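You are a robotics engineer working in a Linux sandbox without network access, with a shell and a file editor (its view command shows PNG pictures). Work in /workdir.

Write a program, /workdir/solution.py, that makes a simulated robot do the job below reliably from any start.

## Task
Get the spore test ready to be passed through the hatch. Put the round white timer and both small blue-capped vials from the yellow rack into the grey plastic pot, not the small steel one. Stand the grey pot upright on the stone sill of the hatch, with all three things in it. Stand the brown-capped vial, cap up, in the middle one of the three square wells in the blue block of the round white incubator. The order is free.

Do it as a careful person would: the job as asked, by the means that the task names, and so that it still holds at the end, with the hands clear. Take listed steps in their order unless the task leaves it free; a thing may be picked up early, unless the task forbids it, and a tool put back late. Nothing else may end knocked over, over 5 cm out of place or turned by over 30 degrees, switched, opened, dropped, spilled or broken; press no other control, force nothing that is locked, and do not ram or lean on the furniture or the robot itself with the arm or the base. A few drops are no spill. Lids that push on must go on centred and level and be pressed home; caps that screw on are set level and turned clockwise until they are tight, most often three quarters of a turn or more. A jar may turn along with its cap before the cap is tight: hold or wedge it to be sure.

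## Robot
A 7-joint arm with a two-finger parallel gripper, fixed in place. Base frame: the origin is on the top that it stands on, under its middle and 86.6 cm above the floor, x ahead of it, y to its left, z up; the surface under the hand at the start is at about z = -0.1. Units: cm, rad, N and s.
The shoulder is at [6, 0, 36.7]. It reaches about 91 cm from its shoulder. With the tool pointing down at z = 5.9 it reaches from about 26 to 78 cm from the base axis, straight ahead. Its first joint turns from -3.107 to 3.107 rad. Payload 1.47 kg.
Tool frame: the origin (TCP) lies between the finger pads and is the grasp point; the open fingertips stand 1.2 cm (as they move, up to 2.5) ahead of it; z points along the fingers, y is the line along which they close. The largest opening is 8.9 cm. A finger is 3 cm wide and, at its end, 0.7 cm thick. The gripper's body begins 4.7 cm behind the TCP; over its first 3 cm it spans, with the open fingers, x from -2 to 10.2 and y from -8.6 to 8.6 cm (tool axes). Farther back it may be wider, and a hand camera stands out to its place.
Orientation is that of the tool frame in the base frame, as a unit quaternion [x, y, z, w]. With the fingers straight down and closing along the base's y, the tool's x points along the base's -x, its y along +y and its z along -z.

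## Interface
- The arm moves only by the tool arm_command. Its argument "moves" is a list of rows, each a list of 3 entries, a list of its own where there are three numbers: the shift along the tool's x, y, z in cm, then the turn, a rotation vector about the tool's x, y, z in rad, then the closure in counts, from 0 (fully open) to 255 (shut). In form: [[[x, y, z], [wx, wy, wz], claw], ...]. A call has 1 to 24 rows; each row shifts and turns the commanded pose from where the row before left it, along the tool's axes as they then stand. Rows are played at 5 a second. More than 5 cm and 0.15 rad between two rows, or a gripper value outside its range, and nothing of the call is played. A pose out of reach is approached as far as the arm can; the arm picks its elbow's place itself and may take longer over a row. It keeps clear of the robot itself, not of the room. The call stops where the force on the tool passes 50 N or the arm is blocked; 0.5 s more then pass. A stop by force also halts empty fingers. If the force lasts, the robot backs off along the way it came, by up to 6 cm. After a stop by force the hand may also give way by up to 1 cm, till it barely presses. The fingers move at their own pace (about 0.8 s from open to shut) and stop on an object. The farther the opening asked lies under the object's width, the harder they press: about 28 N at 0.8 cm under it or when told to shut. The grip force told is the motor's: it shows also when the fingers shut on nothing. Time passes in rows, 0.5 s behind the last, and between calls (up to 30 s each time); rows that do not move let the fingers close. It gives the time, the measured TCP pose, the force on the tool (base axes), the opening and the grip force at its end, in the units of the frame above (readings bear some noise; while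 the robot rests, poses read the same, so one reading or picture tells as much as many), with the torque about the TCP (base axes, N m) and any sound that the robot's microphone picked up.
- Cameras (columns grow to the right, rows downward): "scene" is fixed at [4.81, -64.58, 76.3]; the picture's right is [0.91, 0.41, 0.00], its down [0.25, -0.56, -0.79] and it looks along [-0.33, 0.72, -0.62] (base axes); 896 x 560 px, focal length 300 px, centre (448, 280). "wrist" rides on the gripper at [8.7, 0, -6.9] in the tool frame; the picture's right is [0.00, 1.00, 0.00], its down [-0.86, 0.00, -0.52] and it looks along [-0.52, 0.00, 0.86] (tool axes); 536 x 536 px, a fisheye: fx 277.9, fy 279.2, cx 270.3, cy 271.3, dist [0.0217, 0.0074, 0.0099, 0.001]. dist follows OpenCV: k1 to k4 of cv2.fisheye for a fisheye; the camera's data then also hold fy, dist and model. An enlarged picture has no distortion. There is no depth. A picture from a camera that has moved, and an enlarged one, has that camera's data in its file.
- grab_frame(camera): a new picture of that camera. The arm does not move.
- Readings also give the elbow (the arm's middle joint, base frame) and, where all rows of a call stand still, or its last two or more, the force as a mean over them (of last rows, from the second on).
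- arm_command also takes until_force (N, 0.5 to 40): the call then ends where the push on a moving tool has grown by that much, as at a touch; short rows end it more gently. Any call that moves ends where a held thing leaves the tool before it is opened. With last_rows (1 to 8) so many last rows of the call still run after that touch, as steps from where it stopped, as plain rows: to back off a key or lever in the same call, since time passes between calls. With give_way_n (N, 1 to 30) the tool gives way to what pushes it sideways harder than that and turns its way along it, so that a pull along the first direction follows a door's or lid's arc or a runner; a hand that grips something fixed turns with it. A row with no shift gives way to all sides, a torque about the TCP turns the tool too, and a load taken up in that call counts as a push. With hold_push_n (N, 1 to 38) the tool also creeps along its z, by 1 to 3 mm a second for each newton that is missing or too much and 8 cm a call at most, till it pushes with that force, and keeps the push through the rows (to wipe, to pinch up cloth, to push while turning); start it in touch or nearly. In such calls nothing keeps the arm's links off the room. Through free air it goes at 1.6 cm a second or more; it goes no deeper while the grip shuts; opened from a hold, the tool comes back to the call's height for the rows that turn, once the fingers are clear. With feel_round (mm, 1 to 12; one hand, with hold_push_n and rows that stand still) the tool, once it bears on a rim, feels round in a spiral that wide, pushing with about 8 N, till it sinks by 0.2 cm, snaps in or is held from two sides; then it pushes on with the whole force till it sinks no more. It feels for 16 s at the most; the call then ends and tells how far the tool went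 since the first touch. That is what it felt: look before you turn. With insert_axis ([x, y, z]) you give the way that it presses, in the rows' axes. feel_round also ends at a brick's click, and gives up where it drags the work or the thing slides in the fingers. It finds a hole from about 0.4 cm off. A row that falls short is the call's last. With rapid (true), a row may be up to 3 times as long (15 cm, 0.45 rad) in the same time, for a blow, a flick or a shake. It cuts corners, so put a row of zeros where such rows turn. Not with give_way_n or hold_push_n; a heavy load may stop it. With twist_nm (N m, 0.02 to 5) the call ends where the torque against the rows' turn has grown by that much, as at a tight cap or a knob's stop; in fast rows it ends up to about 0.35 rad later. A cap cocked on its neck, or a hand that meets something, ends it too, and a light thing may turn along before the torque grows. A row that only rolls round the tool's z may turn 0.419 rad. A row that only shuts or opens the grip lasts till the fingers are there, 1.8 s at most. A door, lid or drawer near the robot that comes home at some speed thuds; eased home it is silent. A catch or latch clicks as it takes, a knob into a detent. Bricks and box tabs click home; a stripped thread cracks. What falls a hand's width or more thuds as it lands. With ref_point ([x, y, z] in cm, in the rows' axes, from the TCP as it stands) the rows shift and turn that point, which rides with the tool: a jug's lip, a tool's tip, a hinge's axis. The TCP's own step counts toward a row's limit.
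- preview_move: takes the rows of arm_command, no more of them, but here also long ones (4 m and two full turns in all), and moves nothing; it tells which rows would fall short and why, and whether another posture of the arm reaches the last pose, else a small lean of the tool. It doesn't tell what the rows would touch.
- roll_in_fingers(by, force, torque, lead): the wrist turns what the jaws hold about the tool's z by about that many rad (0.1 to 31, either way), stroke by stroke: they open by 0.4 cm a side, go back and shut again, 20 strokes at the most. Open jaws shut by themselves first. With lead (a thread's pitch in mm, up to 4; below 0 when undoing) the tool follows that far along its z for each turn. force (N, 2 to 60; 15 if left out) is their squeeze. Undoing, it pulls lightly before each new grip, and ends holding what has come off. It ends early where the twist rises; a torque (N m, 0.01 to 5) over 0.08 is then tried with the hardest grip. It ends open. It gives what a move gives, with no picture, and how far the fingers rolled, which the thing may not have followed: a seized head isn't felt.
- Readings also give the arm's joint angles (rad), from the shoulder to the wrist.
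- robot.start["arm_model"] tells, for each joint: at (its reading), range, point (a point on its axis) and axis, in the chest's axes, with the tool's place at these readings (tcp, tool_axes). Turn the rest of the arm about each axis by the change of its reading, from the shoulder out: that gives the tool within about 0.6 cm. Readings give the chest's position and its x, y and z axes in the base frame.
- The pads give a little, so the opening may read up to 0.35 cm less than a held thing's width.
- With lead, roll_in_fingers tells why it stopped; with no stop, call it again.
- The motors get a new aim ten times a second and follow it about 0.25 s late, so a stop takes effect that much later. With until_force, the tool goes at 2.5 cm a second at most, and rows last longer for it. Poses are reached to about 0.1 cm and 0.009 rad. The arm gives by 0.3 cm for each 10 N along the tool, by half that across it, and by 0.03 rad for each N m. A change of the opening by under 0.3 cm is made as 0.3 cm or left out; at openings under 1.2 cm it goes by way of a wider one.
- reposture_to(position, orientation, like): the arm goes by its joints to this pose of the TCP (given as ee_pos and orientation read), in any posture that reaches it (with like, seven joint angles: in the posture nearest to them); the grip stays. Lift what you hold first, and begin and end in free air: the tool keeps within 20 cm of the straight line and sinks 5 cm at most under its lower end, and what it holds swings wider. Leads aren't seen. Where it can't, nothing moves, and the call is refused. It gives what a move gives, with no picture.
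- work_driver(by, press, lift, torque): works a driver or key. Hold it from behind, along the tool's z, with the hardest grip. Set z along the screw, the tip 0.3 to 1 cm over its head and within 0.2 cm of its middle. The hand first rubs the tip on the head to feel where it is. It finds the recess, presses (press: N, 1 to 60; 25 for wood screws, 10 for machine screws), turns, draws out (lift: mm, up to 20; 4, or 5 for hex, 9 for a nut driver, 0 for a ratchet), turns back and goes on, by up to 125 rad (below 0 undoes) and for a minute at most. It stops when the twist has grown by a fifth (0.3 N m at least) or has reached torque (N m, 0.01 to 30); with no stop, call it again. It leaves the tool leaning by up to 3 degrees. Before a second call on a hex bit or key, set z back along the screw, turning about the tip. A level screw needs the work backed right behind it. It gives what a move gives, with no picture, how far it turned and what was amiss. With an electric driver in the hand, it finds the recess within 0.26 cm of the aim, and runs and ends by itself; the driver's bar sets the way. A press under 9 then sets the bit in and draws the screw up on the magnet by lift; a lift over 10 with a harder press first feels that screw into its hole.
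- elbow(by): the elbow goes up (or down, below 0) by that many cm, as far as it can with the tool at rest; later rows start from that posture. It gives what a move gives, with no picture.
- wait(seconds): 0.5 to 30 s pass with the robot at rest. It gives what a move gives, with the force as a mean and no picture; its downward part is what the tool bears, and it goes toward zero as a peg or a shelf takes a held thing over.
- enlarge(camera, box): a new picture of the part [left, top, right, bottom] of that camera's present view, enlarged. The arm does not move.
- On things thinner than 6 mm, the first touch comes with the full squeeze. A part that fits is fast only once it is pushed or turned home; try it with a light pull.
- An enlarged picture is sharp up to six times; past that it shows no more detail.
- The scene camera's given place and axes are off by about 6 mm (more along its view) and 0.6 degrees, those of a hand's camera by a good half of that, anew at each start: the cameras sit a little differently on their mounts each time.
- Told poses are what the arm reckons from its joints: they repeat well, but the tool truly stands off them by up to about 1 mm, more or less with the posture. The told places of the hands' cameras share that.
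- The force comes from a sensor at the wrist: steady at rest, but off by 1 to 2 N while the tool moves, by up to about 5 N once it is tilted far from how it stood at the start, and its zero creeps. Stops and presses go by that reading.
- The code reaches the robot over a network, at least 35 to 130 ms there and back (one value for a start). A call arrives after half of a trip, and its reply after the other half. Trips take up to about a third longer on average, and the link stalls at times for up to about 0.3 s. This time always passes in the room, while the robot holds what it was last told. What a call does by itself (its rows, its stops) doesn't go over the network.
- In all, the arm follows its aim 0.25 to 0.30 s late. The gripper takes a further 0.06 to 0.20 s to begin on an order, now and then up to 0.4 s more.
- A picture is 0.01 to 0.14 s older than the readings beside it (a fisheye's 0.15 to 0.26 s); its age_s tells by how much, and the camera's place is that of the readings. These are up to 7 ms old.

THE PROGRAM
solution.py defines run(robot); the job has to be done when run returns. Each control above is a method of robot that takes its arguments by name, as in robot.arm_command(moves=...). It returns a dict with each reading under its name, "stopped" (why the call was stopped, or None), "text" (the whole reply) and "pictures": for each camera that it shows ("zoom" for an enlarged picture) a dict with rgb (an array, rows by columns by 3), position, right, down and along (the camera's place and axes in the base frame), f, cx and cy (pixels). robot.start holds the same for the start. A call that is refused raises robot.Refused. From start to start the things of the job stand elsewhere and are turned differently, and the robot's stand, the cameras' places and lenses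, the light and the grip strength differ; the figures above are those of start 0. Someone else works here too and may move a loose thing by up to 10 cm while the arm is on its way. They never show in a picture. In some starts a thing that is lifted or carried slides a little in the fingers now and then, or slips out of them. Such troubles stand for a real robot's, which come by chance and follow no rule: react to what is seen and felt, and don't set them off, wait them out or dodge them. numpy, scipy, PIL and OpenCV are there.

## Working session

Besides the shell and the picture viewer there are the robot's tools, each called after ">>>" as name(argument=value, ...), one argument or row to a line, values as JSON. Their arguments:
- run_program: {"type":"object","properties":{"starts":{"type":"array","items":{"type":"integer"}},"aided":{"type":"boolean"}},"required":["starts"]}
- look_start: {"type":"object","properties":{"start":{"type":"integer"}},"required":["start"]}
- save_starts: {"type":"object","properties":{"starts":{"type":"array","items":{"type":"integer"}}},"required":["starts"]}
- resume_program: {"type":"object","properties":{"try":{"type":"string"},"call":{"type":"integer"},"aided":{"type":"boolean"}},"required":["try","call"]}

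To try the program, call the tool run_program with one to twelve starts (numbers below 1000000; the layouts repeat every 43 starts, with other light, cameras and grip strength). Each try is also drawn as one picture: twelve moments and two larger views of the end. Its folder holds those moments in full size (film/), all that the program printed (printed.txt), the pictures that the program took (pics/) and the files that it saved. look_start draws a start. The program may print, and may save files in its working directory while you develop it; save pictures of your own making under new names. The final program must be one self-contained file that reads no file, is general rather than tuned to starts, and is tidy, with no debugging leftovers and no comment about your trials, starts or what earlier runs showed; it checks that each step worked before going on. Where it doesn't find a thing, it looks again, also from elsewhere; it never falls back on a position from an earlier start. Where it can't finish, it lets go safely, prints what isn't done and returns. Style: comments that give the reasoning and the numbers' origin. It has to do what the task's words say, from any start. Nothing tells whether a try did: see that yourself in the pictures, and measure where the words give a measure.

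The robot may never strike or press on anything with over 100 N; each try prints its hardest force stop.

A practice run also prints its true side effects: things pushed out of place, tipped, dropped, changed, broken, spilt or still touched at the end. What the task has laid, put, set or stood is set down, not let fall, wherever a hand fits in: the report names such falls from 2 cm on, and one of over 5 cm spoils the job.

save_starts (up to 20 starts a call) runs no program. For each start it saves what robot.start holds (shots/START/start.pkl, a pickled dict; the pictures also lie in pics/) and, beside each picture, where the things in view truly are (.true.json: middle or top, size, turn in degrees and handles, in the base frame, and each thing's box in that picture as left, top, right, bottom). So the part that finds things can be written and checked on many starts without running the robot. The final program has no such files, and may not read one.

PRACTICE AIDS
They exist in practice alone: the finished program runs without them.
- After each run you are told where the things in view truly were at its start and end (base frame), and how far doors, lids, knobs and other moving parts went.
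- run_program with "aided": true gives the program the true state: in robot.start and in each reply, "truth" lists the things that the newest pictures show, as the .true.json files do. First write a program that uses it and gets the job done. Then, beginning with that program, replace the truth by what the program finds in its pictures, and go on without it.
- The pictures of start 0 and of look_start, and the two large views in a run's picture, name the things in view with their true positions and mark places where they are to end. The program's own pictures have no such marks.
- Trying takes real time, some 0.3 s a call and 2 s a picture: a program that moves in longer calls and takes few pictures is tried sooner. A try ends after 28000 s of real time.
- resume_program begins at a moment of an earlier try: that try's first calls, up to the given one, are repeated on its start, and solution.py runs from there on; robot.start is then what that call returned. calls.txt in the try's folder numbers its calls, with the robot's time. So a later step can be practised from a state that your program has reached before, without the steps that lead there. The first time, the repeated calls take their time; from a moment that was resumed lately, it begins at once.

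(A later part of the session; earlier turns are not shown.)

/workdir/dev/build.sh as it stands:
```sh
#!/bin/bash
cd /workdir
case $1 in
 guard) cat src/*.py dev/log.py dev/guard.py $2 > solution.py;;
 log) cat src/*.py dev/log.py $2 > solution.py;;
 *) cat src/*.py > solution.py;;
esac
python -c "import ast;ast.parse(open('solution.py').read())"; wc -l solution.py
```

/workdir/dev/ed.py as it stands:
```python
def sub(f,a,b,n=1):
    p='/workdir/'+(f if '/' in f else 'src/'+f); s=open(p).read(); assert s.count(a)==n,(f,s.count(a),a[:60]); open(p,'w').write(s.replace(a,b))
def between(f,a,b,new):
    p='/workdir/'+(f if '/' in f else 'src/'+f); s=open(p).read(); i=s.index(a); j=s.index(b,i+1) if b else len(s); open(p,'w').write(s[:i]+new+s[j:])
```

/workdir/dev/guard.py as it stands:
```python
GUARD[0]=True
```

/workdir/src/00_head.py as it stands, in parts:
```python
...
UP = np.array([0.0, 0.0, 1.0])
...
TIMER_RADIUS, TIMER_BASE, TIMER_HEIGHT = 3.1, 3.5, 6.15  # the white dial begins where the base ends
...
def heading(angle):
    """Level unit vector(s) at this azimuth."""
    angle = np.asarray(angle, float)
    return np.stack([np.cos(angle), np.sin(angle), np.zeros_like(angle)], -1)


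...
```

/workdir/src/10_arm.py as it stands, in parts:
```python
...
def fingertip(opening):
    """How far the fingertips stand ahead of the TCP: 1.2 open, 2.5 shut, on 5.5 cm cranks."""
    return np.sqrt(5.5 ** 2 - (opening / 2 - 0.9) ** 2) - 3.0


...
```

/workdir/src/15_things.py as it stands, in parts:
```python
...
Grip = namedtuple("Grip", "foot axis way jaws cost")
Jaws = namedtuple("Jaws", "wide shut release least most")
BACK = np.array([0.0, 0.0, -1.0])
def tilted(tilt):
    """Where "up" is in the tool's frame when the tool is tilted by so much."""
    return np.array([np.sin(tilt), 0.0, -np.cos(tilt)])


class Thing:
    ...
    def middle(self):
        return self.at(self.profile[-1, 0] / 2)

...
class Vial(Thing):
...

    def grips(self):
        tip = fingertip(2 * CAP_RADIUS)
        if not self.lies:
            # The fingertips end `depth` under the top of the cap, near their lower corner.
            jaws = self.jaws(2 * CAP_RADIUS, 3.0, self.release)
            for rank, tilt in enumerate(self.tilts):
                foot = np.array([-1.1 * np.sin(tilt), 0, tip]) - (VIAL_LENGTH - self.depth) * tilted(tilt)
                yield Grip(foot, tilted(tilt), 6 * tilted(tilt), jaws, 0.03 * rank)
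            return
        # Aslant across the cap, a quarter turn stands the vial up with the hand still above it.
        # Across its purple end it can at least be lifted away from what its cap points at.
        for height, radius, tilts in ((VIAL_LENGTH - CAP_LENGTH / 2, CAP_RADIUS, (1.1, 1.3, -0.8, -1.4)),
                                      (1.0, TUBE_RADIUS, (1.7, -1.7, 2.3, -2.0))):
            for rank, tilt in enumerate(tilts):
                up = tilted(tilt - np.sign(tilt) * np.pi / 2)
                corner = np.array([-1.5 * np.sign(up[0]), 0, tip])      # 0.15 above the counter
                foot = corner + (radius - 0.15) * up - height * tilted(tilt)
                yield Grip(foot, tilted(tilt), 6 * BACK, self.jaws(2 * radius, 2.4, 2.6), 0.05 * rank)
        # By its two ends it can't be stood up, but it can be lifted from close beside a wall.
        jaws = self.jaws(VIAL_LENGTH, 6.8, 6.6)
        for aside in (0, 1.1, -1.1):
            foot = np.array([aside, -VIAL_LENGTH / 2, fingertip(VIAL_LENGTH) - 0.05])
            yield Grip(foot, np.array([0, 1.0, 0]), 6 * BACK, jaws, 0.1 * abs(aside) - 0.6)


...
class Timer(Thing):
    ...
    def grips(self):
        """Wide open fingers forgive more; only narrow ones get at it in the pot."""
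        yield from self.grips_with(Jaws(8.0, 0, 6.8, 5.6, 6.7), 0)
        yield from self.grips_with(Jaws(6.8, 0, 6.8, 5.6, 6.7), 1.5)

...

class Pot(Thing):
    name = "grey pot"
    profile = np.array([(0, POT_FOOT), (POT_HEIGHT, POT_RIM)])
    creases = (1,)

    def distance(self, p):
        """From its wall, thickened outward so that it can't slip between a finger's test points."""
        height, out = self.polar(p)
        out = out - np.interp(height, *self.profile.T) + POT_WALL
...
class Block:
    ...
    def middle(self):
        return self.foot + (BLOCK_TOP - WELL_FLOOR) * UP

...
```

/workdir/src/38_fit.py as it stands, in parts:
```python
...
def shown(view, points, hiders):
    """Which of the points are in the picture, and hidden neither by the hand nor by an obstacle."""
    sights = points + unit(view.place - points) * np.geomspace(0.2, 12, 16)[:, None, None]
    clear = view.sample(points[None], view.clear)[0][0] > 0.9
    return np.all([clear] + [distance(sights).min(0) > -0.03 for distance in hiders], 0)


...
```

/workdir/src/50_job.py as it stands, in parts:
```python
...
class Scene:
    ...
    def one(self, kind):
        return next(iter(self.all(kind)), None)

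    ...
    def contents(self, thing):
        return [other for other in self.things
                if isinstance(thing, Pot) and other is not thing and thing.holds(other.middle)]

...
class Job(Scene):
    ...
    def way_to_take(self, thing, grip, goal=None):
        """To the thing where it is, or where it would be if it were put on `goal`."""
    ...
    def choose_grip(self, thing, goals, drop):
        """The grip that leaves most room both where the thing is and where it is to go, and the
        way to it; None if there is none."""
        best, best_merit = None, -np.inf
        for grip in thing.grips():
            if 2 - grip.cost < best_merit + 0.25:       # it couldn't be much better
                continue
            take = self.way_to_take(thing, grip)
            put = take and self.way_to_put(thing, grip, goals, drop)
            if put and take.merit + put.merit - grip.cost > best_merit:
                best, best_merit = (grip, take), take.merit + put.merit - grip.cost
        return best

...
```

```bash
cd /workdir && cat src/20_hand.py src/45_round.py; cat dev/inject.py; cat dev/ed.py; cat /tmp/v2.py
```

```text
# ---------------------------------------------------------------------------- moving

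WIDE_OPEN = 8.88                                        # the opening at a closure of 0 counts
NO_LOAD = np.zeros((0, 5))
Way = namedtuple("Way", "index stops axes posture merit")


def tightness(centres, radii, wanted, obstacles):
    """For each set of balls, the narrowest gap as a share of the room wanted there (at most 1)."""
    gap = np.min([distance(centres) for distance in obstacles], 0) - radii
    return np.minimum((gap / wanted).min(-1), 1)


class Hand:
    """Long moves go by the joints along a checked route, short ones in straight rows."""

    def __init__(self, robot):
        self.robot, self.arm = robot, Arm(robot.start)
        self.reading = robot.start
        self.place, self.axes = self.measured()         # the pose last commanded
        self.claw = 0
        self.load = NO_LOAD                             # the held thing as balls, in the tool's frame
        self.level = None                               # the tool's direction that must stay upright

    def measured(self):
        return (np.array(self.reading["ee_pos"]),
                Rotation.from_quat(self.reading["orientation"]).as_matrix())

    @property
    def opening(self):
        return self.reading["opening"]

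    @property
    def posture(self):
        return np.array(self.reading["joint angles"])

    def note(self, reply, place, axes):
        """Keeps the readings; gives the reason if the move was cut short."""
        self.reading = reply
        self.place, self.axes = self.measured() if reply["stopped"] else (place, axes)
        return reply["stopped"]

    def settle(self):
        """The arm follows 0.3 s late and a picture is up to 0.26 s old: let both catch up."""
        self.reading = self.robot.wait(seconds=0.5)

    def grip(self, opening):
        claw, self.claw = self.claw, int(round(np.clip((WIDE_OPEN - opening) / WIDE_OPEN, 0, 1) * 255))
        if claw != self.claw:
            self.note(self.robot.arm_command(moves=[[[0, 0, 0], [0, 0, 0], self.claw]]), self.place, self.axes)

    def slide(self, place, axes=None, speed=8.0, **limits):
        """A straight line at `speed` cm/s.  Gives the reason if it was cut short."""
        place, axes = np.array(place, float), self.axes if axes is None else axes
        shift, swing = place - self.place, Rotation.from_matrix(self.axes.T @ axes).as_rotvec()
        count = int(max(1, np.ceil(np.linalg.norm(shift) * 5 / speed), np.ceil(np.linalg.norm(swing) / 0.08)))
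        for first in range(0, count, 24):               # five rows a second, 24 to a call
            rows, at, held = [], self.place, self.axes
            for _ in range(min(24, count - first)):
                rows.append([(shift @ held / count).tolist(), (swing / count).tolist(), self.claw])
                at, held = at + shift / count, held @ turn(swing / count)
            stopped = self.note(self.robot.arm_command(moves=rows, **limits), at, held)
            if stopped:
                return stopped
        return None

    def best_way(self, stops, axes, cost, obstacles, opening):
        """Picks one of n ways of straight lines through `stops` (n, k, 3), each with the tool's
        axes (n, 3, 3) fixed.  Gives None if none is in reach and free."""
        # The hand's place is known without the posture, so it sorts out most ways cheaply.
        balls = hand_balls(opening)
        lowest = stops[np.arange(len(stops)), stops[..., 2].argmin(1)]
        room = tightness(lowest[:, None] + balls[:, :3] @ axes.transpose(0, 2, 1), *balls[:, 3:].T, obstacles)
        live = np.argsort(cost - room)[:240]
        live = live[room[live] > 0]
        first = q = None
        for k in range(stops.shape[1]):
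            if not len(live):
                return None
            goal, reached = self.arm.solve(stops[live, k], axes[live], q)
            if q is None:
                first = q = goal
            for share in np.linspace(0.2, 1, 5) if k else [1]:
                body = self.arm.balls(q + share * (goal - q), balls)
                room[live] = np.minimum(room[live], tightness(*body, obstacles))
            good = reached & (np.abs(goal - q).max(1) < 0.9) & (room[live] > 0)
            live, first, q = live[good], first[good], goal[good]
        if not len(live):
            return None
        # Liked best: the arm in one upright plane, and a wrist that needn't turn far.
        merit = (room[live] - cost[live] - np.abs(first) @ [0, 0, 0.2, 0, 0.1, 0, 0.02]
                 - 0.01 * np.abs(first - self.posture).sum(1))
        best = merit.argmax()
        return Way(live[best], stops[live[best]], axes[live[best]], first[best], merit[best])

    def route(self, goal, obstacles):
        """Postures that lead to `goal`, for a move that runs evenly in all joints between them."""
        # Such moves are fast and feel little, so they want a centimetre more room.  And as a thing
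        # may be unseen or moved, they keep above all things if their two ends allow it.
        start, balls = self.posture, np.vstack([hand_balls(self.opening) + [0, 0, 0, 0, 1], self.load])
        centres, radii, wanted = self.arm.balls(np.array([start, goal]), balls)
        obstacles = obstacles + [floor(min((centres[..., 2] - radii - wanted).min(), ABOVE_ALL))]
        bases = start + np.linspace(0, 1, 4)[:, None] * (goal - start)
        tcp, tool, _, _ = self.arm.forward(bases)
        if self.level is not None:
            tool = turn(np.cross(tool @ self.level, UP)) @ tool
        tcp[:, 2] = max(tcp[0, 2], tcp[-1, 2])
        outward = heading(azimuth(tcp - self.arm.shoulder))
        offsets = list(itertools.product((0, 3, 7, 13), (0, -16, -8, 8)))
        vias, reached = self.arm.solve(np.vstack([tcp + up * UP + out * outward for up, out in offsets]),
                                       np.tile(tool, (len(offsets), 1, 1)), np.tile(bases, (len(offsets), 1)))
        nodes = np.vstack([start, goal, vias[reached]])
        at_nodes = tightness(*self.arm.balls(nodes, balls), obstacles)
        keep = (at_nodes > 0.3) | (np.arange(len(nodes)) < 2)
        nodes, at_nodes = nodes[keep], at_nodes[keep]
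        span = np.linalg.norm((nodes[:, None] - nodes) * [1, 1, 1, 1, 0.5, 0.5, 0.3], axis=-1)
        cost, checked = span + 0.4, set()
        while True:                                     # legs are only checked once they look best
            total, before = dijkstra(cost, indices=0, return_predecessors=True)
            if not total[1] < 500:
                return []
            path = [1]
            while path[0] != 0:
                path.insert(0, before[path[0]])
            fresh = [leg for leg in zip(path, path[1:]) if leg not in checked]
            if not fresh:
                return nodes[path[1:]]
            for a, b in fresh:
                q = nodes[a] + np.linspace(0, 1, int(8 + 50 * span[a, b]))[:, None] * (nodes[b] - nodes[a])
                room = tightness(*self.arm.balls(q, balls), obstacles).min()
                cost[a, b] += 10 * (1 - room) + 1000 * (room < min(0.3, at_nodes[[a, b]].min() - 0.1))
                if self.level is not None:
                    slant = np.arccos(np.clip((self.arm.forward(q)[1] @ self.level)[:, 2], -1, 1))
                    cost[a, b] += 40 * max(0, slant.max() - 0.08)
                checked.add((a, b))

    def swing(self, q, pose=None, splits=3):
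        """Evenly in all joints to the posture q, in which the tool has `pose`.  The robot only
        keeps to that way while the tool sinks by under 5 cm and strays by under 20, so a leg that
        comes near those limits, or is refused, is taken in halves; an eighth is as good as straight."""
        shares = np.linspace(0, 1, 21)[:, None]
        postures = self.posture + shares * (q - self.posture)
        path, tools, _, _ = self.arm.forward(postures)
        place, axes = pose or (path[-1], tools[-1])
        stray = np.linalg.norm(path - path[0] - shares * (path[-1] - path[0]), axis=1).max()
        reply = None
        if not splits or (stray < 15 and path[:, 2].min() > path[[0, -1], 2].min() - 3.5):
            with contextlib.suppress(self.robot.Refused):
                reply = self.robot.reposture_to(position=place.tolist(), like=q.tolist(),
                                                orientation=Rotation.from_matrix(axes).as_quat().tolist())
        if reply is None and splits:
            self.swing(postures[10], None, splits - 1)
            self.swing(q, pose, splits - 1)
            return
        stopped = self.note(reply, place, axes) if reply else self.slide(place, axes)
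        if stopped:
            raise Trouble(f"a move didn't get there ({stopped})")

    def travel(self, way, obstacles):
        """To the first stop of `way`.  Tells whether there was a route."""
        route = self.route(way.posture, obstacles)
        for k, via in enumerate(route, 1):
            self.swing(via, (way.stops[0], way.axes) if k == len(route) else None)
        return len(route) > 0


# ---------------------------------------------------------------------------- finding by shape

def ring_votes(views, grid, step, radius):
    """For each point of a level grid, how well the views show a circle of `radius` round it with
    something smooth inside.  The speckle's edges point all ways, so their votes cancel."""
    span = np.arange(-int(radius / step) - 3, int(radius / step) + 4) * step
    spot = span + 1j * span[:, None] + 1e-9
    ring, disc = np.exp(-((np.abs(spot) - radius) / step) ** 2), 1.0 * (np.abs(spot) < radius - 0.9)
    ring, disc, double = ring / ring.sum(), disc / disc.sum(), (spot / np.abs(spot)) ** 2
    field, smooth, seen = 0, 0, 0
    for view in views:
        shade, clear, plain = view.sample(grid, view.shade, view.clear, view.mask("plain"))
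        clear = cv2.erode(clear, np.ones((5, 5)))
        down, right = np.gradient(blur(shade, 1))
        field = field + clear * (right + 1j * down) ** 2 / (right ** 2 + down ** 2 + 0.03 ** 2)
        smooth, seen = smooth + clear * plain, seen + clear
    votes = cv2.filter2D(field.real, -1, ring * double.real) + cv2.filter2D(field.imag, -1, ring * double.imag)
    return (votes / (cv2.filter2D(seen, -1, ring) + 0.7)
            + 0.2 * cv2.filter2D(smooth, -1, disc) / (cv2.filter2D(seen, -1, disc) + 0.3))


def find_circles(views, hatch, height, radius, hiders):
    """The middles of level circles so high above the counter or the sill, the plainest first."""
    step, found = 0.25, []
    for level, near, far in ((0, -COUNTER_DEPTH, 0), (SILL_HEIGHT, -SPLASHBACK, SILL_DEPTH)):
        low, high = (-HATCH_WIDTH, near - radius), (END_WALL, far + radius)
        grid = hatch.outward(level_grid(low, high, step, level + height))
        votes = ring_votes(views, grid, step, radius)
        peaks = (votes == cv2.dilate(votes, np.ones((13, 13)))) & (votes > 0.2)
        for vote, middle in zip(votes[peaks], grid[peaks]):
            core = Thing(middle).rings([(-height / 2, 0.6 * radius)])
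            if near < hatch.inward(middle)[1] < far and tightness(core, 0, 1, hiders) > 0:
                found.append((vote, middle))
    return [middle for _, middle in sorted(found, key=lambda circle: -circle[0])]


def find_standing(kind, views, hatch, hiders):
    """A round thing that stands, by its widest circle near the top."""
    height, radius = kind.profile[min(2, len(kind.profile) - 1)]
    guesses = [kind(top - height * UP) for top in find_circles(views, hatch, height, radius, hiders)[:4]]
    return recognise(guesses, views, (0.7, 0.7, 0.4, 0, 0, 0), hiders)


def find_timer(views, hatch, hiders, pot=None):
    """It is as tall as it is wide: however it may have fallen, it shows as a circle round some
    point between its middle and that of its dial.  The pot may hide too much of that circle."""
    standing = find_standing(Timer, views, hatch, hiders)
    if standing and standing.merit > 0.8:
        return standing
    middles = find_circles(views, hatch, TIMER_RADIUS, TIMER_RADIUS + 0.5, hiders)[:6]
    if pot:
        middles += list(pot.rings([(POT_FLOOR + TIMER_RADIUS, 1.2)], 4))
    compass = heading(np.arange(12) * np.pi / 6)
    guesses = [Timer(middle - height * axis, axis) for middle in middles
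               for height in (3.2, 4.2) for axis in [*compass, *unit(compass[::2] + UP), -UP]]
    # The dial's side bears a scale and may lie in the shade, so a plain outline does without white.
    guesses, enough = [guess for guess in guesses if skin_score(guess, views, hiders) > 0.25], 0.62
    fallen = recognise(guesses, views, (0.7, 0.7, 0.4, 0.3, 0.3, 0.3), hiders, enough)
    if fallen and (not standing or fallen.merit > standing.merit and fallen.axis[2] < np.cos(0.25)):
        return recognise([fallen], views, np.repeat([0.2, 0.05], 3), hiders, enough)
    return standing

# ---- fault injection (development only): the hand lets go of what it holds at chosen moments
def install():
    swing0,slide0,init0=Hand.swing,Hand.slide,Job.__init__
    F={}; RNG=[None]
    def init(s,robot):
        init0(s,robot); rng=RNG[0]=np.random.default_rng(int(abs(sum(robot.start['ee_pos']))*1000)+SALT)
        for k,phases in FAULTS.items(): F[k]=str(rng.choice(phases))
        print('faults',F)
    def drop(h,name):
        claw=h.claw; o=h.opening; print('INJECT',name,F.pop(name),'at',h.measured()[0],'call',JOB[0].robot.n)
        z=[[0,0,0],[0,0,0]]; c=int(np.clip((WIDE_OPEN-o-1.6)/WIDE_OPEN,0,1)*255)
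        h.reading=h.robot.arm_command(moves=[z+[c],z+[c],z+[c],z+[claw]]); h.place,h.axes=h.measured()
    def swing(h,q,pose=None,splits=3):
        J=JOB[0]
        if J.held and F.get(J.held.name)=='transit' and (pose is not None or RNG[0].random()<0.5):
            swing0(h,h.posture+RNG[0].uniform(0.1,0.95)*(q-h.posture)) if F.update({J.held.name:'transit!'}) is None else 0
            drop(h,J.held.name); raise Trouble('injected')
        if J.held and F.get(J.held.name)=='tip':
            F[J.held.name]='tip!'; a=RNG[0].choice([-1,1])*RNG[0].uniform(0.9,1.2)
            for a in (a,-a):
                ax=h.axes@turn([0,a,0]); w=h.best_way((h.place+1*UP)[None,None],ax[None],np.zeros(1),J.obstacles(),h.opening)
                if w and h.travel(w,J.obstacles()): break
            drop(h,J.held.name); raise Trouble('injected')
        return swing0(h,q,pose,splits)
    def slide(h,place,axes=None,speed=8.0,**k):
        J=JOB[0]; who=stack()[0]; ph=J.held and F.get(J.held.name)
        if ph=='inpot' and who=='lower':
            slide0(h,h.place+(J.one(Pot).foot-J.in_hand().foot)*[1,1,0]+RNG[0].choice([0.2,3.2,3.8,4.4])*heading(RNG[0].uniform(0,6.3))); drop(h,J.held.name); return 'injected'
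        if np.linalg.norm(place-h.place)>3 and (ph,who) in (('lift','take'),('down','put')):
            slide0(h,h.place+RNG[0].uniform(*((0.4,1) if ph=='lift' else (0,0.5)))*(place-h.place),None,speed); drop(h,J.held.name); return 'injected'
        return slide0(h,place,axes,speed,**k)
    Hand.swing,Hand.slide,Job.__init__=swing,slide,init
install()
def sub(f,a,b,n=1):
    p='/workdir/'+(f if '/' in f else 'src/'+f); s=open(p).read(); assert s.count(a)==n,(f,s.count(a),a[:60]); open(p,'w').write(s.replace(a,b))
def between(f,a,b,new):
    p='/workdir/'+(f if '/' in f else 'src/'+f); s=open(p).read(); i=s.index(a); j=s.index(b,i+1) if b else len(s); open(p,'w').write(s[:i]+new+s[j:])
__name__='x'; exec(open('/workdir/dev/t7.py').read())
def mk(n,d): x=object.__new__(globals()[n]); vars(x).update(d); return x
for f in sorted(glob.glob('/tmp/case_*.pkl'))[int(sys.argv[1])::2]:
    r,h,ts=pickle.load(open(f,'rb')); J=Job(FR(start(int(r.split('start')[1])%43))); J.hatch=mk('Hatch',h); *J.things,J.rack=[mk(*t) for t in ts]; out=[]; t0=time.time()
    def move(thing,goals,drop=3.0,onto=None):
        c=J.choose_grip(thing,goals,drop)
        if c:
            w=J.way_to_put(thing,c[0],goals,drop); g=goals[w.index//24]; thing.foot,thing.axis=g.foot,g.axis
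        out.append(c and 'w%.1f %s %.2f'%(c[0].jaws.wide,c[0].axis,c[1].merit)); return bool(c)
    J.move=move
    try: J.pack(J.one(Timer))
    except Trouble as e: out.append(str(e))
    print(r,out,'%.0fs'%(time.time()-t0))
```

```bash
cd /workdir && cat src/38_fit.py src/40_find.py; cat dev/final.py; cat dev/keep.sh; ls runs | tail -5
```

```text
# ---------------------------------------------------------------------------- fitting outlines

STRIP = 20                                              # samples to either side of an outline
SCATTER = np.random.default_rng(0).normal(size=(1500, 6))   # shifts and turns to try


def shown(view, points, hiders):
    """Which of the points are in the picture, and hidden neither by the hand nor by an obstacle."""
    sights = points + unit(view.place - points) * np.geomspace(0.2, 12, 16)[:, None, None]
    clear = view.sample(points[None], view.clear)[0][0] > 0.9
    return np.all([clear] + [distance(sights).min(0) > -0.03 for distance in hiders], 0)


def edge_strips(thing, view, reach, hiders):
    """Looks for edges across the thing's outline, up to `reach` to either side.  Gives the
    outline's points, the step from sample to sample at each, and the edges' strengths (0 to 1)."""
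    points, runs, spacing = thing.outline(view.place)
    visible = shown(view, points, hiders)
    if visible.sum() < 5:
        return np.zeros((0, 3)), np.zeros((0, 3)), np.zeros((0, 2 * STRIP + 1))
    points, runs = points[visible], runs[visible]
    pixel = np.linalg.norm(view.place - thing.middle) / view.focal[0]
    step = max(reach, 6 * pixel) / STRIP
    steps = step * unit(np.cross(runs, view.place - points))
    # Averaging along the outline evens out the stone's speckle.
    strips = [view.sample(points[:, None] + share * spacing * runs[:, None]
                          + np.arange(-STRIP, STRIP + 1)[:, None] * steps[:, None], view.smooth)[0]
              for share in np.linspace(-0.7, 0.7, 7)]
    strips, width = np.mean(strips, 0), max(1.3, 0.6 * pixel / step)
    edges = np.linalg.norm(gaussian_filter1d(strips, width, axis=1, order=1, mode="nearest"), axis=-1)
    edges *= 2.5 * width / (strips.mean((1, 2))[:, None] + 25)          # now a step's contrast
    return points, steps, edges / (edges.max(1, keepdims=True) + 0.08)


def fit(thing, views, doubt, hiders=(), rounds=4):
    """Moves the thing onto the edges in the views.  `doubt` tells how far it may be off: three
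    shifts and three turns.  Gives it with the mean strength of the edges on its outline."""
    def strength(moves, points, steps, edges):
        # For small moves, each point of the outline slides along its strip in proportion.
        slides = np.hstack([steps, np.cross(points - thing.middle, steps)]) / (steps ** 2).sum(1, keepdims=True)
        hits = np.clip(np.rint(moves @ slides.T + STRIP), 0, 2 * STRIP).astype(int)
        return edges[np.arange(len(edges)), hits].sum(1)

    doubt, gone = np.array(doubt, float), np.zeros(6)
    lever = np.linalg.norm(thing.outline(views[0].place)[0] - thing.middle, axis=1).mean()
    widest = max(doubt[:3].max(), lever * doubt[3:].max())
    hiders = [distance for distance in hiders if distance(thing.middle) < 12 + 2 * lever]
    for scale in 0.45 ** np.arange(rounds + 1):
        own = [thing.distance] if isinstance(thing, Vial) else []        # the cap hides the tube
        strips = [edge_strips(thing, view, 1.3 * scale * widest, hiders + own) for view in views]
        count = sum(len(points) for points, _, _ in strips)
        if count < 12:
            return thing, 0
        if scale < 1.1 * 0.45 ** rounds:                # each view may be off by a millimetre of its own
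            nudges = SCATTER[:150] * np.repeat([0.035, 0], 3)
            return thing, sum(strength(nudges, *strip).max() for strip in strips) / count
        move = np.zeros(6)
        for spread in (0.55, 0.25, 0.1):
            tries = np.vstack([move, move + spread * scale * doubt * SCATTER])
            strain = (((gone + tries) / np.maximum(doubt, 1e-9)) ** 2).sum(1)
            move = tries[(sum(strength(tries, *strip) for strip in strips) / count - 0.015 * strain).argmax()]
        thing, gone = thing.moved(move[:3], move[3:]), gone + move


def skin_score(thing, views, hiders):
    """The share of the thing's visible skin that looks as it should, for the look that does best."""
    shares = [0]
    for look in thing.skins:
        hits = []
        for view in views:
            points = thing.skin_points(look, view.place)
            if len(points):
                hits += list(view.sample(points[None], view.mask(look))[0][0][shown(view, points, hiders)])
        shares.append(sum(hits) / max(len(hits), 4))
    return max(shares)


def recognise(guesses, views, doubt, hiders, enough=1.0):
    """The best fit from these guesses that has the thing's outline and its skin, or None.  An
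    outline that scores `enough` does without the skin."""
    best = None
    for guess in guesses if views else ():
        thing, score = fit(guess, views, doubt, hiders)
        skin = skin_score(thing, views, hiders)
        thing.merit = score + 0.25 * skin
        seen = score >= enough or (score >= thing.least[0] and skin >= thing.least[1])
        if seen and not (best and thing.merit < best.merit + 0.02):
            best = thing
    return best


def find_near(thing, views, hiders, rise=0.15):
    """The thing within about 2 cm of where it was.  An outline that covers only part of it can
    score nearly as well as the right one, so the guesses are spread all round."""
    spread = 0.8 if isinstance(thing, Vial) else 1.4
    guesses = [thing.moved(shift, 0 * UP) for shift in [0 * UP, *(spread * heading(np.arange(6) * np.pi / 3))]]
    rough = recognise(guesses, views, (spread / 2, spread / 2, rise, 0, 0, 0.1), hiders, thing.enough)
    return rough and (recognise([rough], views, (0.2, 0.2, rise, 0, 0, 0.03), hiders, thing.enough) or rough)


# ---------------------------------------------------------------------------- finding by colour

def blobs(mask, least):
    """The pixels (column, row) of each patch of at least so many."""
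    _, labels, stats, _ = cv2.connectedComponentsWithStats(np.uint8(mask))
    for k in 1 + np.flatnonzero(stats[1:, cv2.CC_STAT_AREA] >= least):
        left, top, width, height = stats[k, :4]
        yield np.argwhere(labels[top:top + height, left:left + width] == k)[:, ::-1] + [left, top]


def rectangle(points):
    """The middle, the short side and the long side of the least rectangle round level points."""
    corners = cv2.boxPoints(cv2.minAreaRect(points[:, :2].astype(np.float32)))
    return corners.mean(0), *sorted(np.diff(corners[:3], axis=0), key=np.linalg.norm)


def find_rack(views, counter):
    """The yellow patch that, laid onto the counter, comes closest to the rack's size."""
    best, least = None, np.inf
    for view in views:
        for pixels in blobs(cv2.morphologyEx(view.mask("yellow"), cv2.MORPH_CLOSE, np.ones((3, 3))), 150):
            middle, short, long = rectangle(view.onto(pixels, counter + RACK_FLOOR))
            centre = np.r_[middle, counter + RACK_TOP]
            misfit = abs(np.linalg.norm(long) - RACK_LENGTH) + 2 * abs(np.linalg.norm(short) - RACK_WIDTH)
            if misfit < min(least, 22) and 20 < np.linalg.norm(centre) < 90:
                best, least = Rack(centre, azimuth(long)), misfit
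    return best


def find_block(views, hatch, hiders):
    """Blue that all views put in one place at the block's height gives the first guess."""
    step = 0.2
    grid = hatch.outward(level_grid((-HATCH_WIDTH, -COUNTER_DEPTH), (END_WALL, 0), step, BLOCK_TOP))
    blue, seen = np.sum([view.sample(grid, view.mask("blue"), view.clear) for view in views], 0)
    guesses = []
    for cells in blobs(cv2.morphologyEx(np.uint8(blue > 0.6 * seen + 0.1), cv2.MORPH_CLOSE, np.ones((7, 7))),
                       0.4 * BLOCK_LENGTH * BLOCK_WIDTH / step ** 2):
        centre, _, long = rectangle(grid[cells[:, 1], cells[:, 0]])
        guesses.append(Block(np.r_[centre, hatch.corner[2] + WELL_FLOOR], azimuth(long)))
    return recognise(guesses, views, (1, 1, 0.3, 0, 0, 0.2), hiders)


def find_spots(views, look, hatch, hiders):
    """Patches of this colour and about a cap's size, placed in space: (votes, point), the surest
    first.  Each patch goes to that point on its ray where most views show such a patch."""
    heights = hatch.corner[2] + np.arange(CAP_RADIUS, SILL_HEIGHT + POT_HEIGHT + 1, 0.15)
    patches = [list(blobs(view.mask(look), 6)) for view in views]
    sizes = [np.zeros(view.clear.shape, np.float32) for view in views]
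    for size, found in zip(sizes, patches):
        for pixels in found:
            size[pixels[:, 1], pixels[:, 0]] = len(pixels)
    images = [(blur(view.mask(look), 1), cv2.dilate(size, np.ones((5, 5)))) for view, size in zip(views, sizes)]

    def area(view, points, pixels):                     # a cap covers 1.1 to 2.2 square cm
        return pixels * (np.linalg.norm(points - view.place, axis=1) / view.focal[0]) ** 2

    found = []
    for view, pixels in ((view, pixels) for view, some in zip(views, patches) for pixels in some):
        points = view.onto(pixels.mean(0), heights[:, None])
        size, (x, y, _) = area(view, points, len(pixels)), hatch.inward(points).T
        keep = ((0.12 < size) & (size < 6) & (-HATCH_WIDTH < x) & (x < END_WALL)
                & (-COUNTER_DEPTH < y) & (y < SILL_DEPTH) & shown(view, points, hiders))
        if keep.any():
            points, size, votes = points[keep], size[keep], 0
            for other, pair in zip(views, images):
                (hit,), (count,) = other.sample(points[None], *pair)
                miss = (1 - hit) * shown(other, points, hiders)
                votes = votes + hit * (area(other, points, count) < 6) - 0.4 * miss
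            # Seen from one place only, it is taken to lie as low as it can.
            best = np.flatnonzero(votes > votes.max() - 0.15)
            pick = best[0] if votes.max() < 1.3 else best[len(best) // 2]
            found.append((votes[pick] * min(size[pick], 1) ** 0.5, points[pick]))
    spots = []
    for votes, point in sorted(found, key=lambda spot: -spot[0]):
        if votes > 0.2 and all(np.linalg.norm(point - other) > 1.15 for _, other in spots):
            spots.append((votes, point))
    return spots


def fit_vial(kind, views, near, hatch, hiders):
    """The vial whose cap or purple end is within 3 cm of `near`, from close views.  It may stand,
    lean in a hole by up to 0.35 rad, or lie."""
    caps, ends = ([(votes, spot) for votes, spot in find_spots(views, look, hatch, hiders)
                   if np.linalg.norm(spot - near) < 6] for look in (kind.colour, "purple"))
    leans = [UP, *(UP + 0.3 * heading(np.arange(6) * np.pi / 3))]
    nearby = [cap for _, cap in caps[:4] if np.linalg.norm(cap - near) < 3]
    guesses = [kind.under(cap, axis) for cap in nearby[:2] for axis in leans]
    for votes, end in ends[:2]:
        guesses += [kind.under(cap, cap - end) for _, cap in caps[:3]
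                    if 2 < np.linalg.norm(cap - end) < 5.2 and end[2] < cap[2] + 2.5]
        if votes > 1.5 and np.linalg.norm(end - near) < 2:
            guesses += [kind(end - 1.2 * axis, axis) for axis in heading(np.arange(16) * np.pi / 8)]
    # A patch of colour lies on the vial's upper side, by more or less.
    guesses = [guess.moved(-down * UP, 0 * UP) for guess in guesses for down in (0.1, 0.7)
               if guess.distance(near) < 2.4 and guess.foot[2] > hatch.corner[2] - 1]
    vial = recognise(guesses, views, np.repeat([0.4, 0.12], 3), hiders)
    # The fit may have latched on to one view alone, or to the wrong end of the cap.
    for _ in range(2):
        if vial:
            lines = [vial.axis] + [unit(vial.cap - view.place) for view in views]
            guesses = [vial] + [vial.moved(off * line, 0 * UP) for line in lines for off in (-0.5, 0.5)]
            vial = recognise(guesses, views, np.repeat([0.2, 0.06], 3), hiders)
    if vial and vial.axis[2] > np.cos(0.13):            # it can't rest at so small a slant
        return recognise([kind.under(vial.cap, UP)], views, np.repeat([0.1, 0], 3), hiders) or vial
    return vial
# contact sheet: the last two close looks at the pot and the last look at the wells of each try of a batch
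exec(open('/workdir/dev/lib.py').read())
ims=[]
for d in sorted(glob.glob('runs/%s_start*'%sys.argv[1]),key=lambda d:int(d.split('start')[1])):
    fs=sorted(glob.glob(d+'/pics/*.png'),key=lambda f:int(os.path.basename(f).split('_')[0]))
    w=[k for k,f in enumerate(fs) if 'wrist' in f][-2:]
    views=[View(picture(fs[k])) for k in w]
    # where the two optical neighbourhoods meet: use the ring finder on the sill's level
    mid=np.mean([v.place for v in views],0); g=level_grid(mid-15,mid+15,0.25,SILL_HEIGHT+POT_HEIGHT-0.4)
    vt=ring_votes(views,g,0.25,POT_RIM); p=g[np.unravel_index(vt.argmax(),vt.shape)]
    for v in views:
        c=v.project(p); h=135
        im=cv2.resize(cv2.getRectSubPix(v.rgb,(2*h,2*h),tuple(map(float,c))),(250,250),interpolation=cv2.INTER_AREA)
        im=np.uint8(255*(im/255.)**0.75)
        cv2.putText(im,d.split('start')[1],(4,20),0,0.7,(255,255,0),2); ims.append(im)
    ims.append(cv2.resize(picture(fs[-1])['rgb'],(250,250),interpolation=cv2.INTER_AREA))
sheet(ims,6,'dev/m1.png')
#!/bin/bash
# keeps the program's pictures of all logged runs under data/
cd /workdir; mkdir -p data
for r in runs/*/; do n=$(basename $r); if [ -d $r/pics ] && [ -f $r/log.pkl ] && [ ! -d data/$n ]; then mkdir data/$n; cp $r/pics/* $r/log.pkl data/$n/; fi; done
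031_start12
031_start20
031_start25
031_start31
031_start7
```

```bash
cd /workdir && cp -r src /tmp/src_before_narrow && python - <<'E'
exec(open('dev/ed.py').read())
between('15_things.py','''    def grips(self):
        """Wide open fingers forgive''','''class Pot(Thing)''','''    def grips(self):
        tip, jaws = fingertip(2 * TIMER_RADIUS), Jaws(8.0, 0, 6.8, 5.6, 6.7)
        if not self.lies:
            # The pads reach down onto the base, so that they don't turn the dial.  The timer sits off
            # their middle: it can then stand at one side of the pot while they stay clear of that.
            for tilt, aside in [*itertools.product((0, 0.2, -0.2, -0.35), (0.7, -0.7)), (-0.7, 0.7), (0.7, -0.7)]:
                height = 2.0 + 1.5 * abs(np.sin(tilt)) + aside * np.sin(tilt)
                foot = np.array([aside, 0, tip]) - height * tilted(tilt)
                yield Grip(foot, tilted(tilt), 7.5 * tilted(tilt), jaws, 0.6 * abs(tilt))
            return
        # Like a vial: aslant across the base, for a quarter turn; else square across it, or by its two ends.
        for tilt in (1.0, 0.7, -0.6, -2.2, np.pi / 2, -np.pi / 2):
            yield Grip(np.array([0, 0, tip - 0.5]) - 1.9 * tilted(tilt), tilted(tilt), 8 * BACK, jaws, 0)
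        for rank, depth in enumerate((1.0, -0.1), 1):
            foot = np.array([0, -TIMER_HEIGHT / 2, tip - depth])
            yield Grip(foot, np.array([0, 1.0, 0]), 8 * BACK, jaws, 0.1 * rank)


''')
sub('50_job.py','''                continue
            take = self.way_to_take(thing, grip)
''','''                continue
            if thing in self.contents(self.one(Pot)):   # wide open fingers would land on the pot's wall
                grip = grip._replace(jaws=grip.jaws._replace(wide=min(grip.jaws.wide, grip.jaws.release)))
            take = self.way_to_take(thing, grip)
''')
E
dev/build.sh; export OMP_NUM_THREADS=1; (python /tmp/v2.py 0 > /tmp/a0.txt 2>&1 &) ; python /tmp/v2.py 1 > /tmp/a1.txt 2>&1; sleep 20; cat /tmp/a0.txt /tmp/a1.txt; cat dev/t6.py; cat /tmp/s.py; cat dev/par.sh
```

```text
1728 solution.py
029_start90 ['w6.8 [-1.  0. -0.] 0.95', 'w8.0 [ 0.84  0.   -0.54] 0.31', 'w8.0 [-0.2   0.   -0.98] 0.96'] 5s
030_start20 ['w6.8 [0. 1. 0.] 0.64', 'w8.0 [ 0.84  0.   -0.54] 0.70', 'w8.0 [-0.2   0.   -0.98] 0.97'] 6s
030_start31 ['w6.8 [ 0.  0. -1.] 0.90'] 2s
030_start7 ['w6.8 [ 1.  0. -0.] 0.90', 'w8.0 [ 0.84  0.   -0.54] 0.74', 'w8.0 [-0.2   0.   -0.98] 0.92'] 6s
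030_start12 ['w6.8 [0. 1. 0.] -0.07', 'w8.0 [ 0.84  0.   -0.54] 0.79', 'w8.0 [-0.2   0.   -0.98] 0.96'] 5s
030_start25 ['w6.8 [0. 1. 0.] 0.72', 'w8.0 [ 0.84  0.   -0.54] 0.91', 'w8.0 [-0.2   0.   -0.98] 0.96'] 6s
030_start4 ['w6.8 [ 1.  0. -0.] 0.16', 'w8.0 [ 0.84  0.   -0.54] 0.89', 'w8.0 [-0.2   0.   -0.98] 0.96'] 5s
exec(open('/workdir/dev/lib.py').read())
first=sys.argv[3] if len(sys.argv)>3 else ''
for d in share():
    if os.path.basename(d)<first: continue
    R=Run(d)
    for i,c in enumerate(R.calls[:120]):
        if c['name']=='find_timer' or c['name']=='find_standing' and c['args'][0][1]=='Timer':
            a=R.args(c); a=a[1:] if c['name']=='find_standing' else a[:3]
            if R.calls[i-1]['name']=='find_standing': continue
            a+=[h.__self__ for h in a[2] if isinstance(getattr(h,'__self__',0),Pot)][:1]; t0=time.time(); r=find_timer(*a); t=nearest(c['truth'],Timer,0*UP)[1] or R.de(c['result']); two=c['stack'][0]=='find_things' and R.calls[i-1]['name']!='find_standing'
            if r is None or np.linalg.norm(r.middle-t.middle)>(0.4 if two else 2) or (two and r.axis@t.axis<0.99): print('#',R.name,i,len(a[0]),'true',t.axis,*((r.middle-t.middle,r.axis,r.merit) if r else [None]))
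            elif two: print('lying' if r.lies else 'sill' if r.foot[2]>5 else 'stand',r.merit,time.time()-t0)
import numpy as np,collections
np.set_printoptions(precision=2,suppress=True)
D=collections.defaultdict(list)
for l in open('/tmp/o.txt'):
    w=l.split()
    try: x=list(map(float,w[1:])); D[w[0]].append(x)
    except: print(l.rstrip()[:190])
for k,v in sorted(D.items()):
    v=np.array(v); print(k,len(v),*[np.percentile(c,[0,5,50,95,100]) for c in v.T])
#!/bin/bash
OMP_NUM_THREADS=1 python $1 0 2 $2 > /tmp/par_a.txt 2>&1 &
OMP_NUM_THREADS=1 python $1 1 2 $2 > /tmp/par_b.txt 2>&1; wait; cat /tmp/par_a.txt /tmp/par_b.txt
```

```bash
cd /workdir && dev/keep.sh; python - <<'E'
exec(open('dev/ed.py').read())
sub('45_round.py','''    compass = heading(np.arange(12) * np.pi / 6)
    guesses = [Timer(middle''','''    # A single view can't tell the dial from a white wall behind that place.
    middles = [middle for middle in middles
               if sum(shown(view, middle[None] + TIMER_RADIUS * UP, hiders)[0] for view in views) > 1]
    compass = heading(np.arange(12) * np.pi / 6)
    guesses = [Timer(middle''')
E
dev/build.sh; timeout 570 dev/par.sh dev/t6.py 024 > /tmp/o.txt; python /tmp/s.py
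```

```text
1731 solution.py
```

```bash
cd /workdir && pgrep -fa t6.py; cat /tmp/par_a.txt /tmp/par_b.txt > /tmp/o.txt; wc -l /tmp/o.txt; python /tmp/s.py; ls data | cut -c1-3 | uniq -c
```

```text
68 /tmp/o.txt
lying 13 [0.81 0.83 0.87 0.92 0.93] [17.99 22.26 26.89 37.08 37.96]
sill 11 [0.79 0.8  1.   1.03 1.03] [ 0.75  0.79  0.89 15.84 30.7 ]
stand 44 [0.71 0.87 0.93 1.01 1.02] [ 0.84  0.87  1.12  1.49 36.29]
      2 014
     12 015
     12 016
      4 017
      4 020
     12 021
      6 022
      6 023
      8 024
      4 025
      6 026
      2 029
      6 030
      5 031
```

```bash
cd /workdir && dev/par.sh dev/t6.py 029 > /tmp/o.txt; python /tmp/s.py
```

```text
lying 27 [0.79 0.8  0.87 0.92 0.94] [17.21 20.12 31.92 39.87 42.75]
sill 6 [0.79 0.8  0.98 1.05 1.06] [ 0.81  0.82  0.87 22.54 29.73]
stand 20 [0.71 0.72 0.92 1.   1.01] [ 1.03  1.04  1.21 34.21 35.82]
```

```bash
cd /workdir && echo "SALT=2; PATIENCE=4; FAULTS={'timer':['inpot']}" > /tmp/f.py; dev/build.sh log "/tmp/f.py dev/inject.py"
```

```text
1866 solution.py
```

>>> run_program(
  starts=[7,4,12,20],
  aided=true,
)

```text
start 7: the program ran to its end; ended at 1252 s after 707 calls; force stops 0; side effects: none; picture: runs/032_start7/film.png
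truly, at the start (base frame, cm): kitchen timer middle [13.3, -21.6, 1.3], turned 53.0 degrees; drip pot middle [37.5, 13.6, 2.6], turned 156.0 degrees; blue-capped control spore vial middle [52.7, -9.7, 3.0], turned 2.0 degrees; blue-capped processed spore vial middle [56.9, -9.5, 3.0], turned 2.0 degrees; hatch sill top [7.8, 38.6, 7.4], turned 2.0 degrees; brown-capped processed spore vial middle [48.5, -9.9, 3.0], turned 2.0 degrees; incubator middle well top [84.1, 7.6, 3.6], turned 2.0 degrees; vial rack middle [54.8, -9.6, 1.1], turned 2.0 degrees; hatch right bolt middle [47.4, 28.9, 56.8], slid to 0.0 (shut 0.0, open 4.0); gallipot middle [60.8, 14.7, 1.8], turned 2.0 degrees
truly, at the end (base frame, cm): kitchen timer middle [28.4, 40.4, 9.5], turned -31.0 degrees; drip pot middle [29.4, 39.5, 10.4], turned 82.0 degrees; hatch sill top [7.8, 38.6, 7.4], turned 2.0 degrees; brown-capped processed spore vial middle [84.0, 7.6, 6.4], turned 19.0 degrees; incubator middle well top [84.1, 7.6, 3.6], turned 2.0 degrees; vial rack middle [54.8, -9.6, 1.1], turned 2.0 degrees; gallipot middle [60.8, 14.7, 1.8], turned 2.0 degrees
truly, parts that move: hatch right bolt slides from 0 (shut) to 40 (open) mm: 0 at the start, 0 to 0 on the way, 0 at the end; dial turns from 0 (shut) to 355 (open) degrees: 0 at the start, 0 to 1.4 on the way, 0.7 at the end; sealer jaw turns from 0 (shut) to 36 (open) degrees: 36 at the start, 36 to 36 on the way, 36 at the end
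faults {'timer': 'inpot'}
INJECT timer inpot at [42.83 13.1  12.05] call 122
   ! drip pot moved 1.1 t=213.3 call 123 [38.6, 13.9, 2.6] 0
Looking again: the timer slipped out of the fingers.
  MISS find_nea take kitchen timer 40 none
Looking again: the timer isn't where it was.
  MISS find_nea take kitchen timer 56 none
   [arm_command] call 326 t=618.0 stopped in row 6: the held thing left the tool; th [0.6, 0.4, 0.1] []
Looking again: lifting the timer failed (stopped in row 6: the held thing left the tool; the commanded pose is now the measured one).
  MISS find_nea take kitchen timer 72 none
   [reposture_to] call 472 t=884.6 the held thing left the tool; the commanded pose i [1.6, 1.0, -0.4] []
Looking again: a move didn't get there (the held thing left the tool; the commanded pose is now the measured one).
brown 1.15 dz-0.03; timer 6.19 dz8.14; timer 6.19 dz0.03; dz6.53; timer 6.12 R424 R424 R426 dz0.27; timer 6.17 dz0.18; blue- 1.15 dz12.46; blue- 1.15 dz0.61; blue- 5.59 dz0.01; blue- 1.15 dz-0.32; blue- 1.25 dz0.11; grey  0.41 dz-0.08; end t 1252.2 calls 704 pics 157 cpu 275

start 4: the program ran to its end; ended at 1043 s after 577 calls; force stops 0; side effects: none; picture: runs/032_start4/film.png
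truly, at the start (base frame, cm): kitchen timer middle [28.0, -13.0, 0.8], turned 117.0 degrees; drip pot middle [48.0, -13.2, 2.1], turned -18.0 degrees; blue-capped control spore vial middle [35.5, -38.0, 2.5], turned -43.0 degrees; blue-capped processed spore vial middle [38.6, -40.9, 2.5], turned -43.0 degrees; hatch sill top [38.7, 27.8, 6.9], turned -43.0 degrees; brown-capped processed spore vial middle [32.5, -35.1, 2.5], turned -43.0 degrees; incubator middle well top [69.8, -48.4, 3.1], turned -43.0 degrees; vial rack middle [37.1, -39.4, 0.6], turned -43.0 degrees; dial middle [28.0, -13.0, 3.9], turned to 0.0 degrees (shut 0.0, open 355.0)
truly, at the end (base frame, cm): kitchen timer middle [53.1, 13.3, 9.0], turned -58.0 degrees; drip pot middle [54.0, 12.2, 9.9], turned -53.0 degrees; hatch sill top [38.7, 27.8, 6.9], turned -43.0 degrees; brown-capped processed spore vial middle [69.8, -48.5, 5.9], turned -8.0 degrees; incubator middle well top [69.8, -48.4, 3.1], turned -43.0 degrees; vial rack middle [37.1, -39.4, 0.6], turned -43.0 degrees; gallipot middle [58.6, -26.8, 1.3], turned -43.0 degrees
truly, parts that move: dial turns from 0 (shut) to 355 (open) degrees: 0 at the start, 0 to 0.2 on the way, 0.1 at the end; sealer jaw turns from 0 (shut) to 36 (open) degrees: 36 at the start, 36 to 36 on the way, 36 at the end
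faults {'timer': 'inpot'}
INJECT timer inpot at [ 45.11 -11.44  11.52] call 123
Looking again: the timer slipped out of the fingers.
Looking again: the fingers met something beside the timer.
  MISS find_nea take kitchen timer 55 none
Looking again: the timer isn't where it was.
brown 1.16 dz-0.00; timer 6.21 dz8.01; dz1.95; timer 6.12 dz-0.03; timer 6.12 dz-0.12; timer 6.15 dz-0.08; timer 6.15 dz0.31; blue- 1.21 dz0.14; blue- 1.24 dz0.59; grey  0.27 dz-0.20; end t 1043.3 calls 577 pics 129 cpu 219

start 12: the program ran to its end; ended at 742 s after 428 calls; force stops 0; side effects: none; picture: runs/032_start12/film.png
truly, at the start (base frame, cm): kitchen timer middle [26.0, -38.4, 1.4], turned 159.0 degrees; drip pot middle [43.0, -20.7, 2.7], turned -68.0 degrees; blue-capped control spore vial middle [37.9, -37.9, 3.0], turned -43.0 degrees; blue-capped processed spore vial middle [41.0, -40.8, 3.0], turned -43.0 degrees; hatch sill top [40.7, 27.9, 7.4], turned -43.0 degrees; brown-capped processed spore vial middle [34.8, -35.1, 3.0], turned -43.0 degrees; incubator middle well top [72.3, -48.2, 3.6], turned -43.0 degrees; dial middle [26.0, -38.4, 4.4], turned to 0.0 degrees (shut 0.0, open 355.0); vial rack middle [39.4, -39.4, 1.1], turned -43.0 degrees
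truly, at the end (base frame, cm): drip pot middle [57.1, 12.3, 10.5], turned -71.0 degrees; blue-capped control spore vial middle [58.2, 8.7, 10.5], turned 46.0 degrees; hatch sill top [40.7, 27.9, 7.4], turned -43.0 degrees; brown-capped processed spore vial middle [72.2, -48.1, 6.4], turned -4.0 degrees; incubator middle well top [72.3, -48.2, 3.6], turned -43.0 degrees; vial rack middle [39.4, -39.4, 1.1], turned -43.0 degrees; gallipot middle [60.9, -26.6, 1.9], turned -43.0 degrees
truly, parts that move: dial turns from 0 (shut) to 355 (open) degrees: 0 at the start, 0 to 2.2 on the way, 0.9 at the end; sealer jaw turns from 0 (shut) to 36 (open) degrees: 36 at the start, 36 to 36 on the way, 36 at the end
faults {'timer': 'inpot'}
INJECT timer inpot at [ 45.55 -23.83  12.05] call 119
Looking again: the timer slipped out of the fingers.
   ! drip pot moved 5.6 t=395.4 call 206 [43.3, -25.7, 2.7] 0
   [reposture_to] call 206 t=395.4 the held thing left the tool; the commanded pose i [-0.2, -0.5, 0.1] []
Looking again: a move didn't get there (the held thing left the tool; the commanded pose is now the measured one).
brown 1.25 dz-0.19; timer 6.20 dz8.08; timer 6.12 dz9.48; timer 6.20 dz0.27; blue- 1.25 dz0.07; blue- 1.25 dz0.60; grey  0.75 dz-0.08; end t 742.2 calls 428 pics 100 cpu 150

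start 20: the program ran to its end; ended at 660 s after 365 calls; force stops 0; side effects: none; picture: runs/032_start20/film.png
truly, at the start (base frame, cm): kitchen timer middle [13.3, -24.9, 1.4], turned 25.0 degrees; drip pot middle [33.9, -0.8, 2.7], turned 70.0 degrees; blue-capped control spore vial middle [34.7, -38.0, 3.1], turned -46.0 degrees; blue-capped processed spore vial middle [37.6, -41.0, 3.1], turned -46.0 degrees; hatch sill top [41.2, 27.6, 7.5], turned -46.0 degrees; brown-capped processed spore vial middle [31.8, -34.9, 3.1], turned -46.0 degrees; incubator middle well top [68.4, -50.1, 3.7], turned -46.0 degrees; dial middle [13.3, -24.9, 4.4], turned to 0.0 degrees (shut 0.0, open 355.0); vial rack middle [36.1, -39.5, 1.2], turned -46.0 degrees
truly, at the end (base frame, cm): kitchen timer middle [54.5, 11.8, 9.6], turned 90.0 degrees; drip pot middle [55.7, 11.0, 10.5], turned 7.0 degrees; blue-capped processed spore vial middle [55.2, 8.3, 9.2], turned 135.0 degrees; hatch sill top [41.2, 27.6, 7.5], turned -46.0 degrees; brown-capped processed spore vial middle [68.5, -50.2, 6.5], turned 162.0 degrees; incubator middle well top [68.4, -50.1, 3.7], turned -46.0 degrees; vial rack middle [36.1, -39.5, 1.2], turned -46.0 degrees; gallipot middle [58.3, -28.0, 1.9], turned -46.0 degrees
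truly, parts that move: dial turns from 0 (shut) to 355 (open) degrees: 0 at the start, 0 to 1 on the way, 0.8 at the end; sealer jaw turns from 0 (shut) to 36 (open) degrees: 36 at the start, 36 to 36 on the way, 36 at the end
faults {'timer': 'inpot'}
INJECT timer inpot at [38.49 -3.54 12.19] call 118
   ! drip pot moved 2.2 t=213.7 call 119 [35.2, -2.6, 2.7] 0
Looking again: the timer slipped out of the fingers.
  MISS find_tim  kitchen timer 25 none
   ! kitchen timer moved 1.1 t=571.0 call 307 [33.3, -3.5, 1.8] 0
brown 1.18 dz-0.20; timer 6.12 dz8.20; timer 6.16 dz-0.10; timer 6.16 dz-0.10; timer 6.19 dz0.19; blue- 1.25 dz0.10; blue- 1.22 dz0.58; grey  0.30 dz-0.20; end t 660.2 calls 365 pics 82 cpu 121
```

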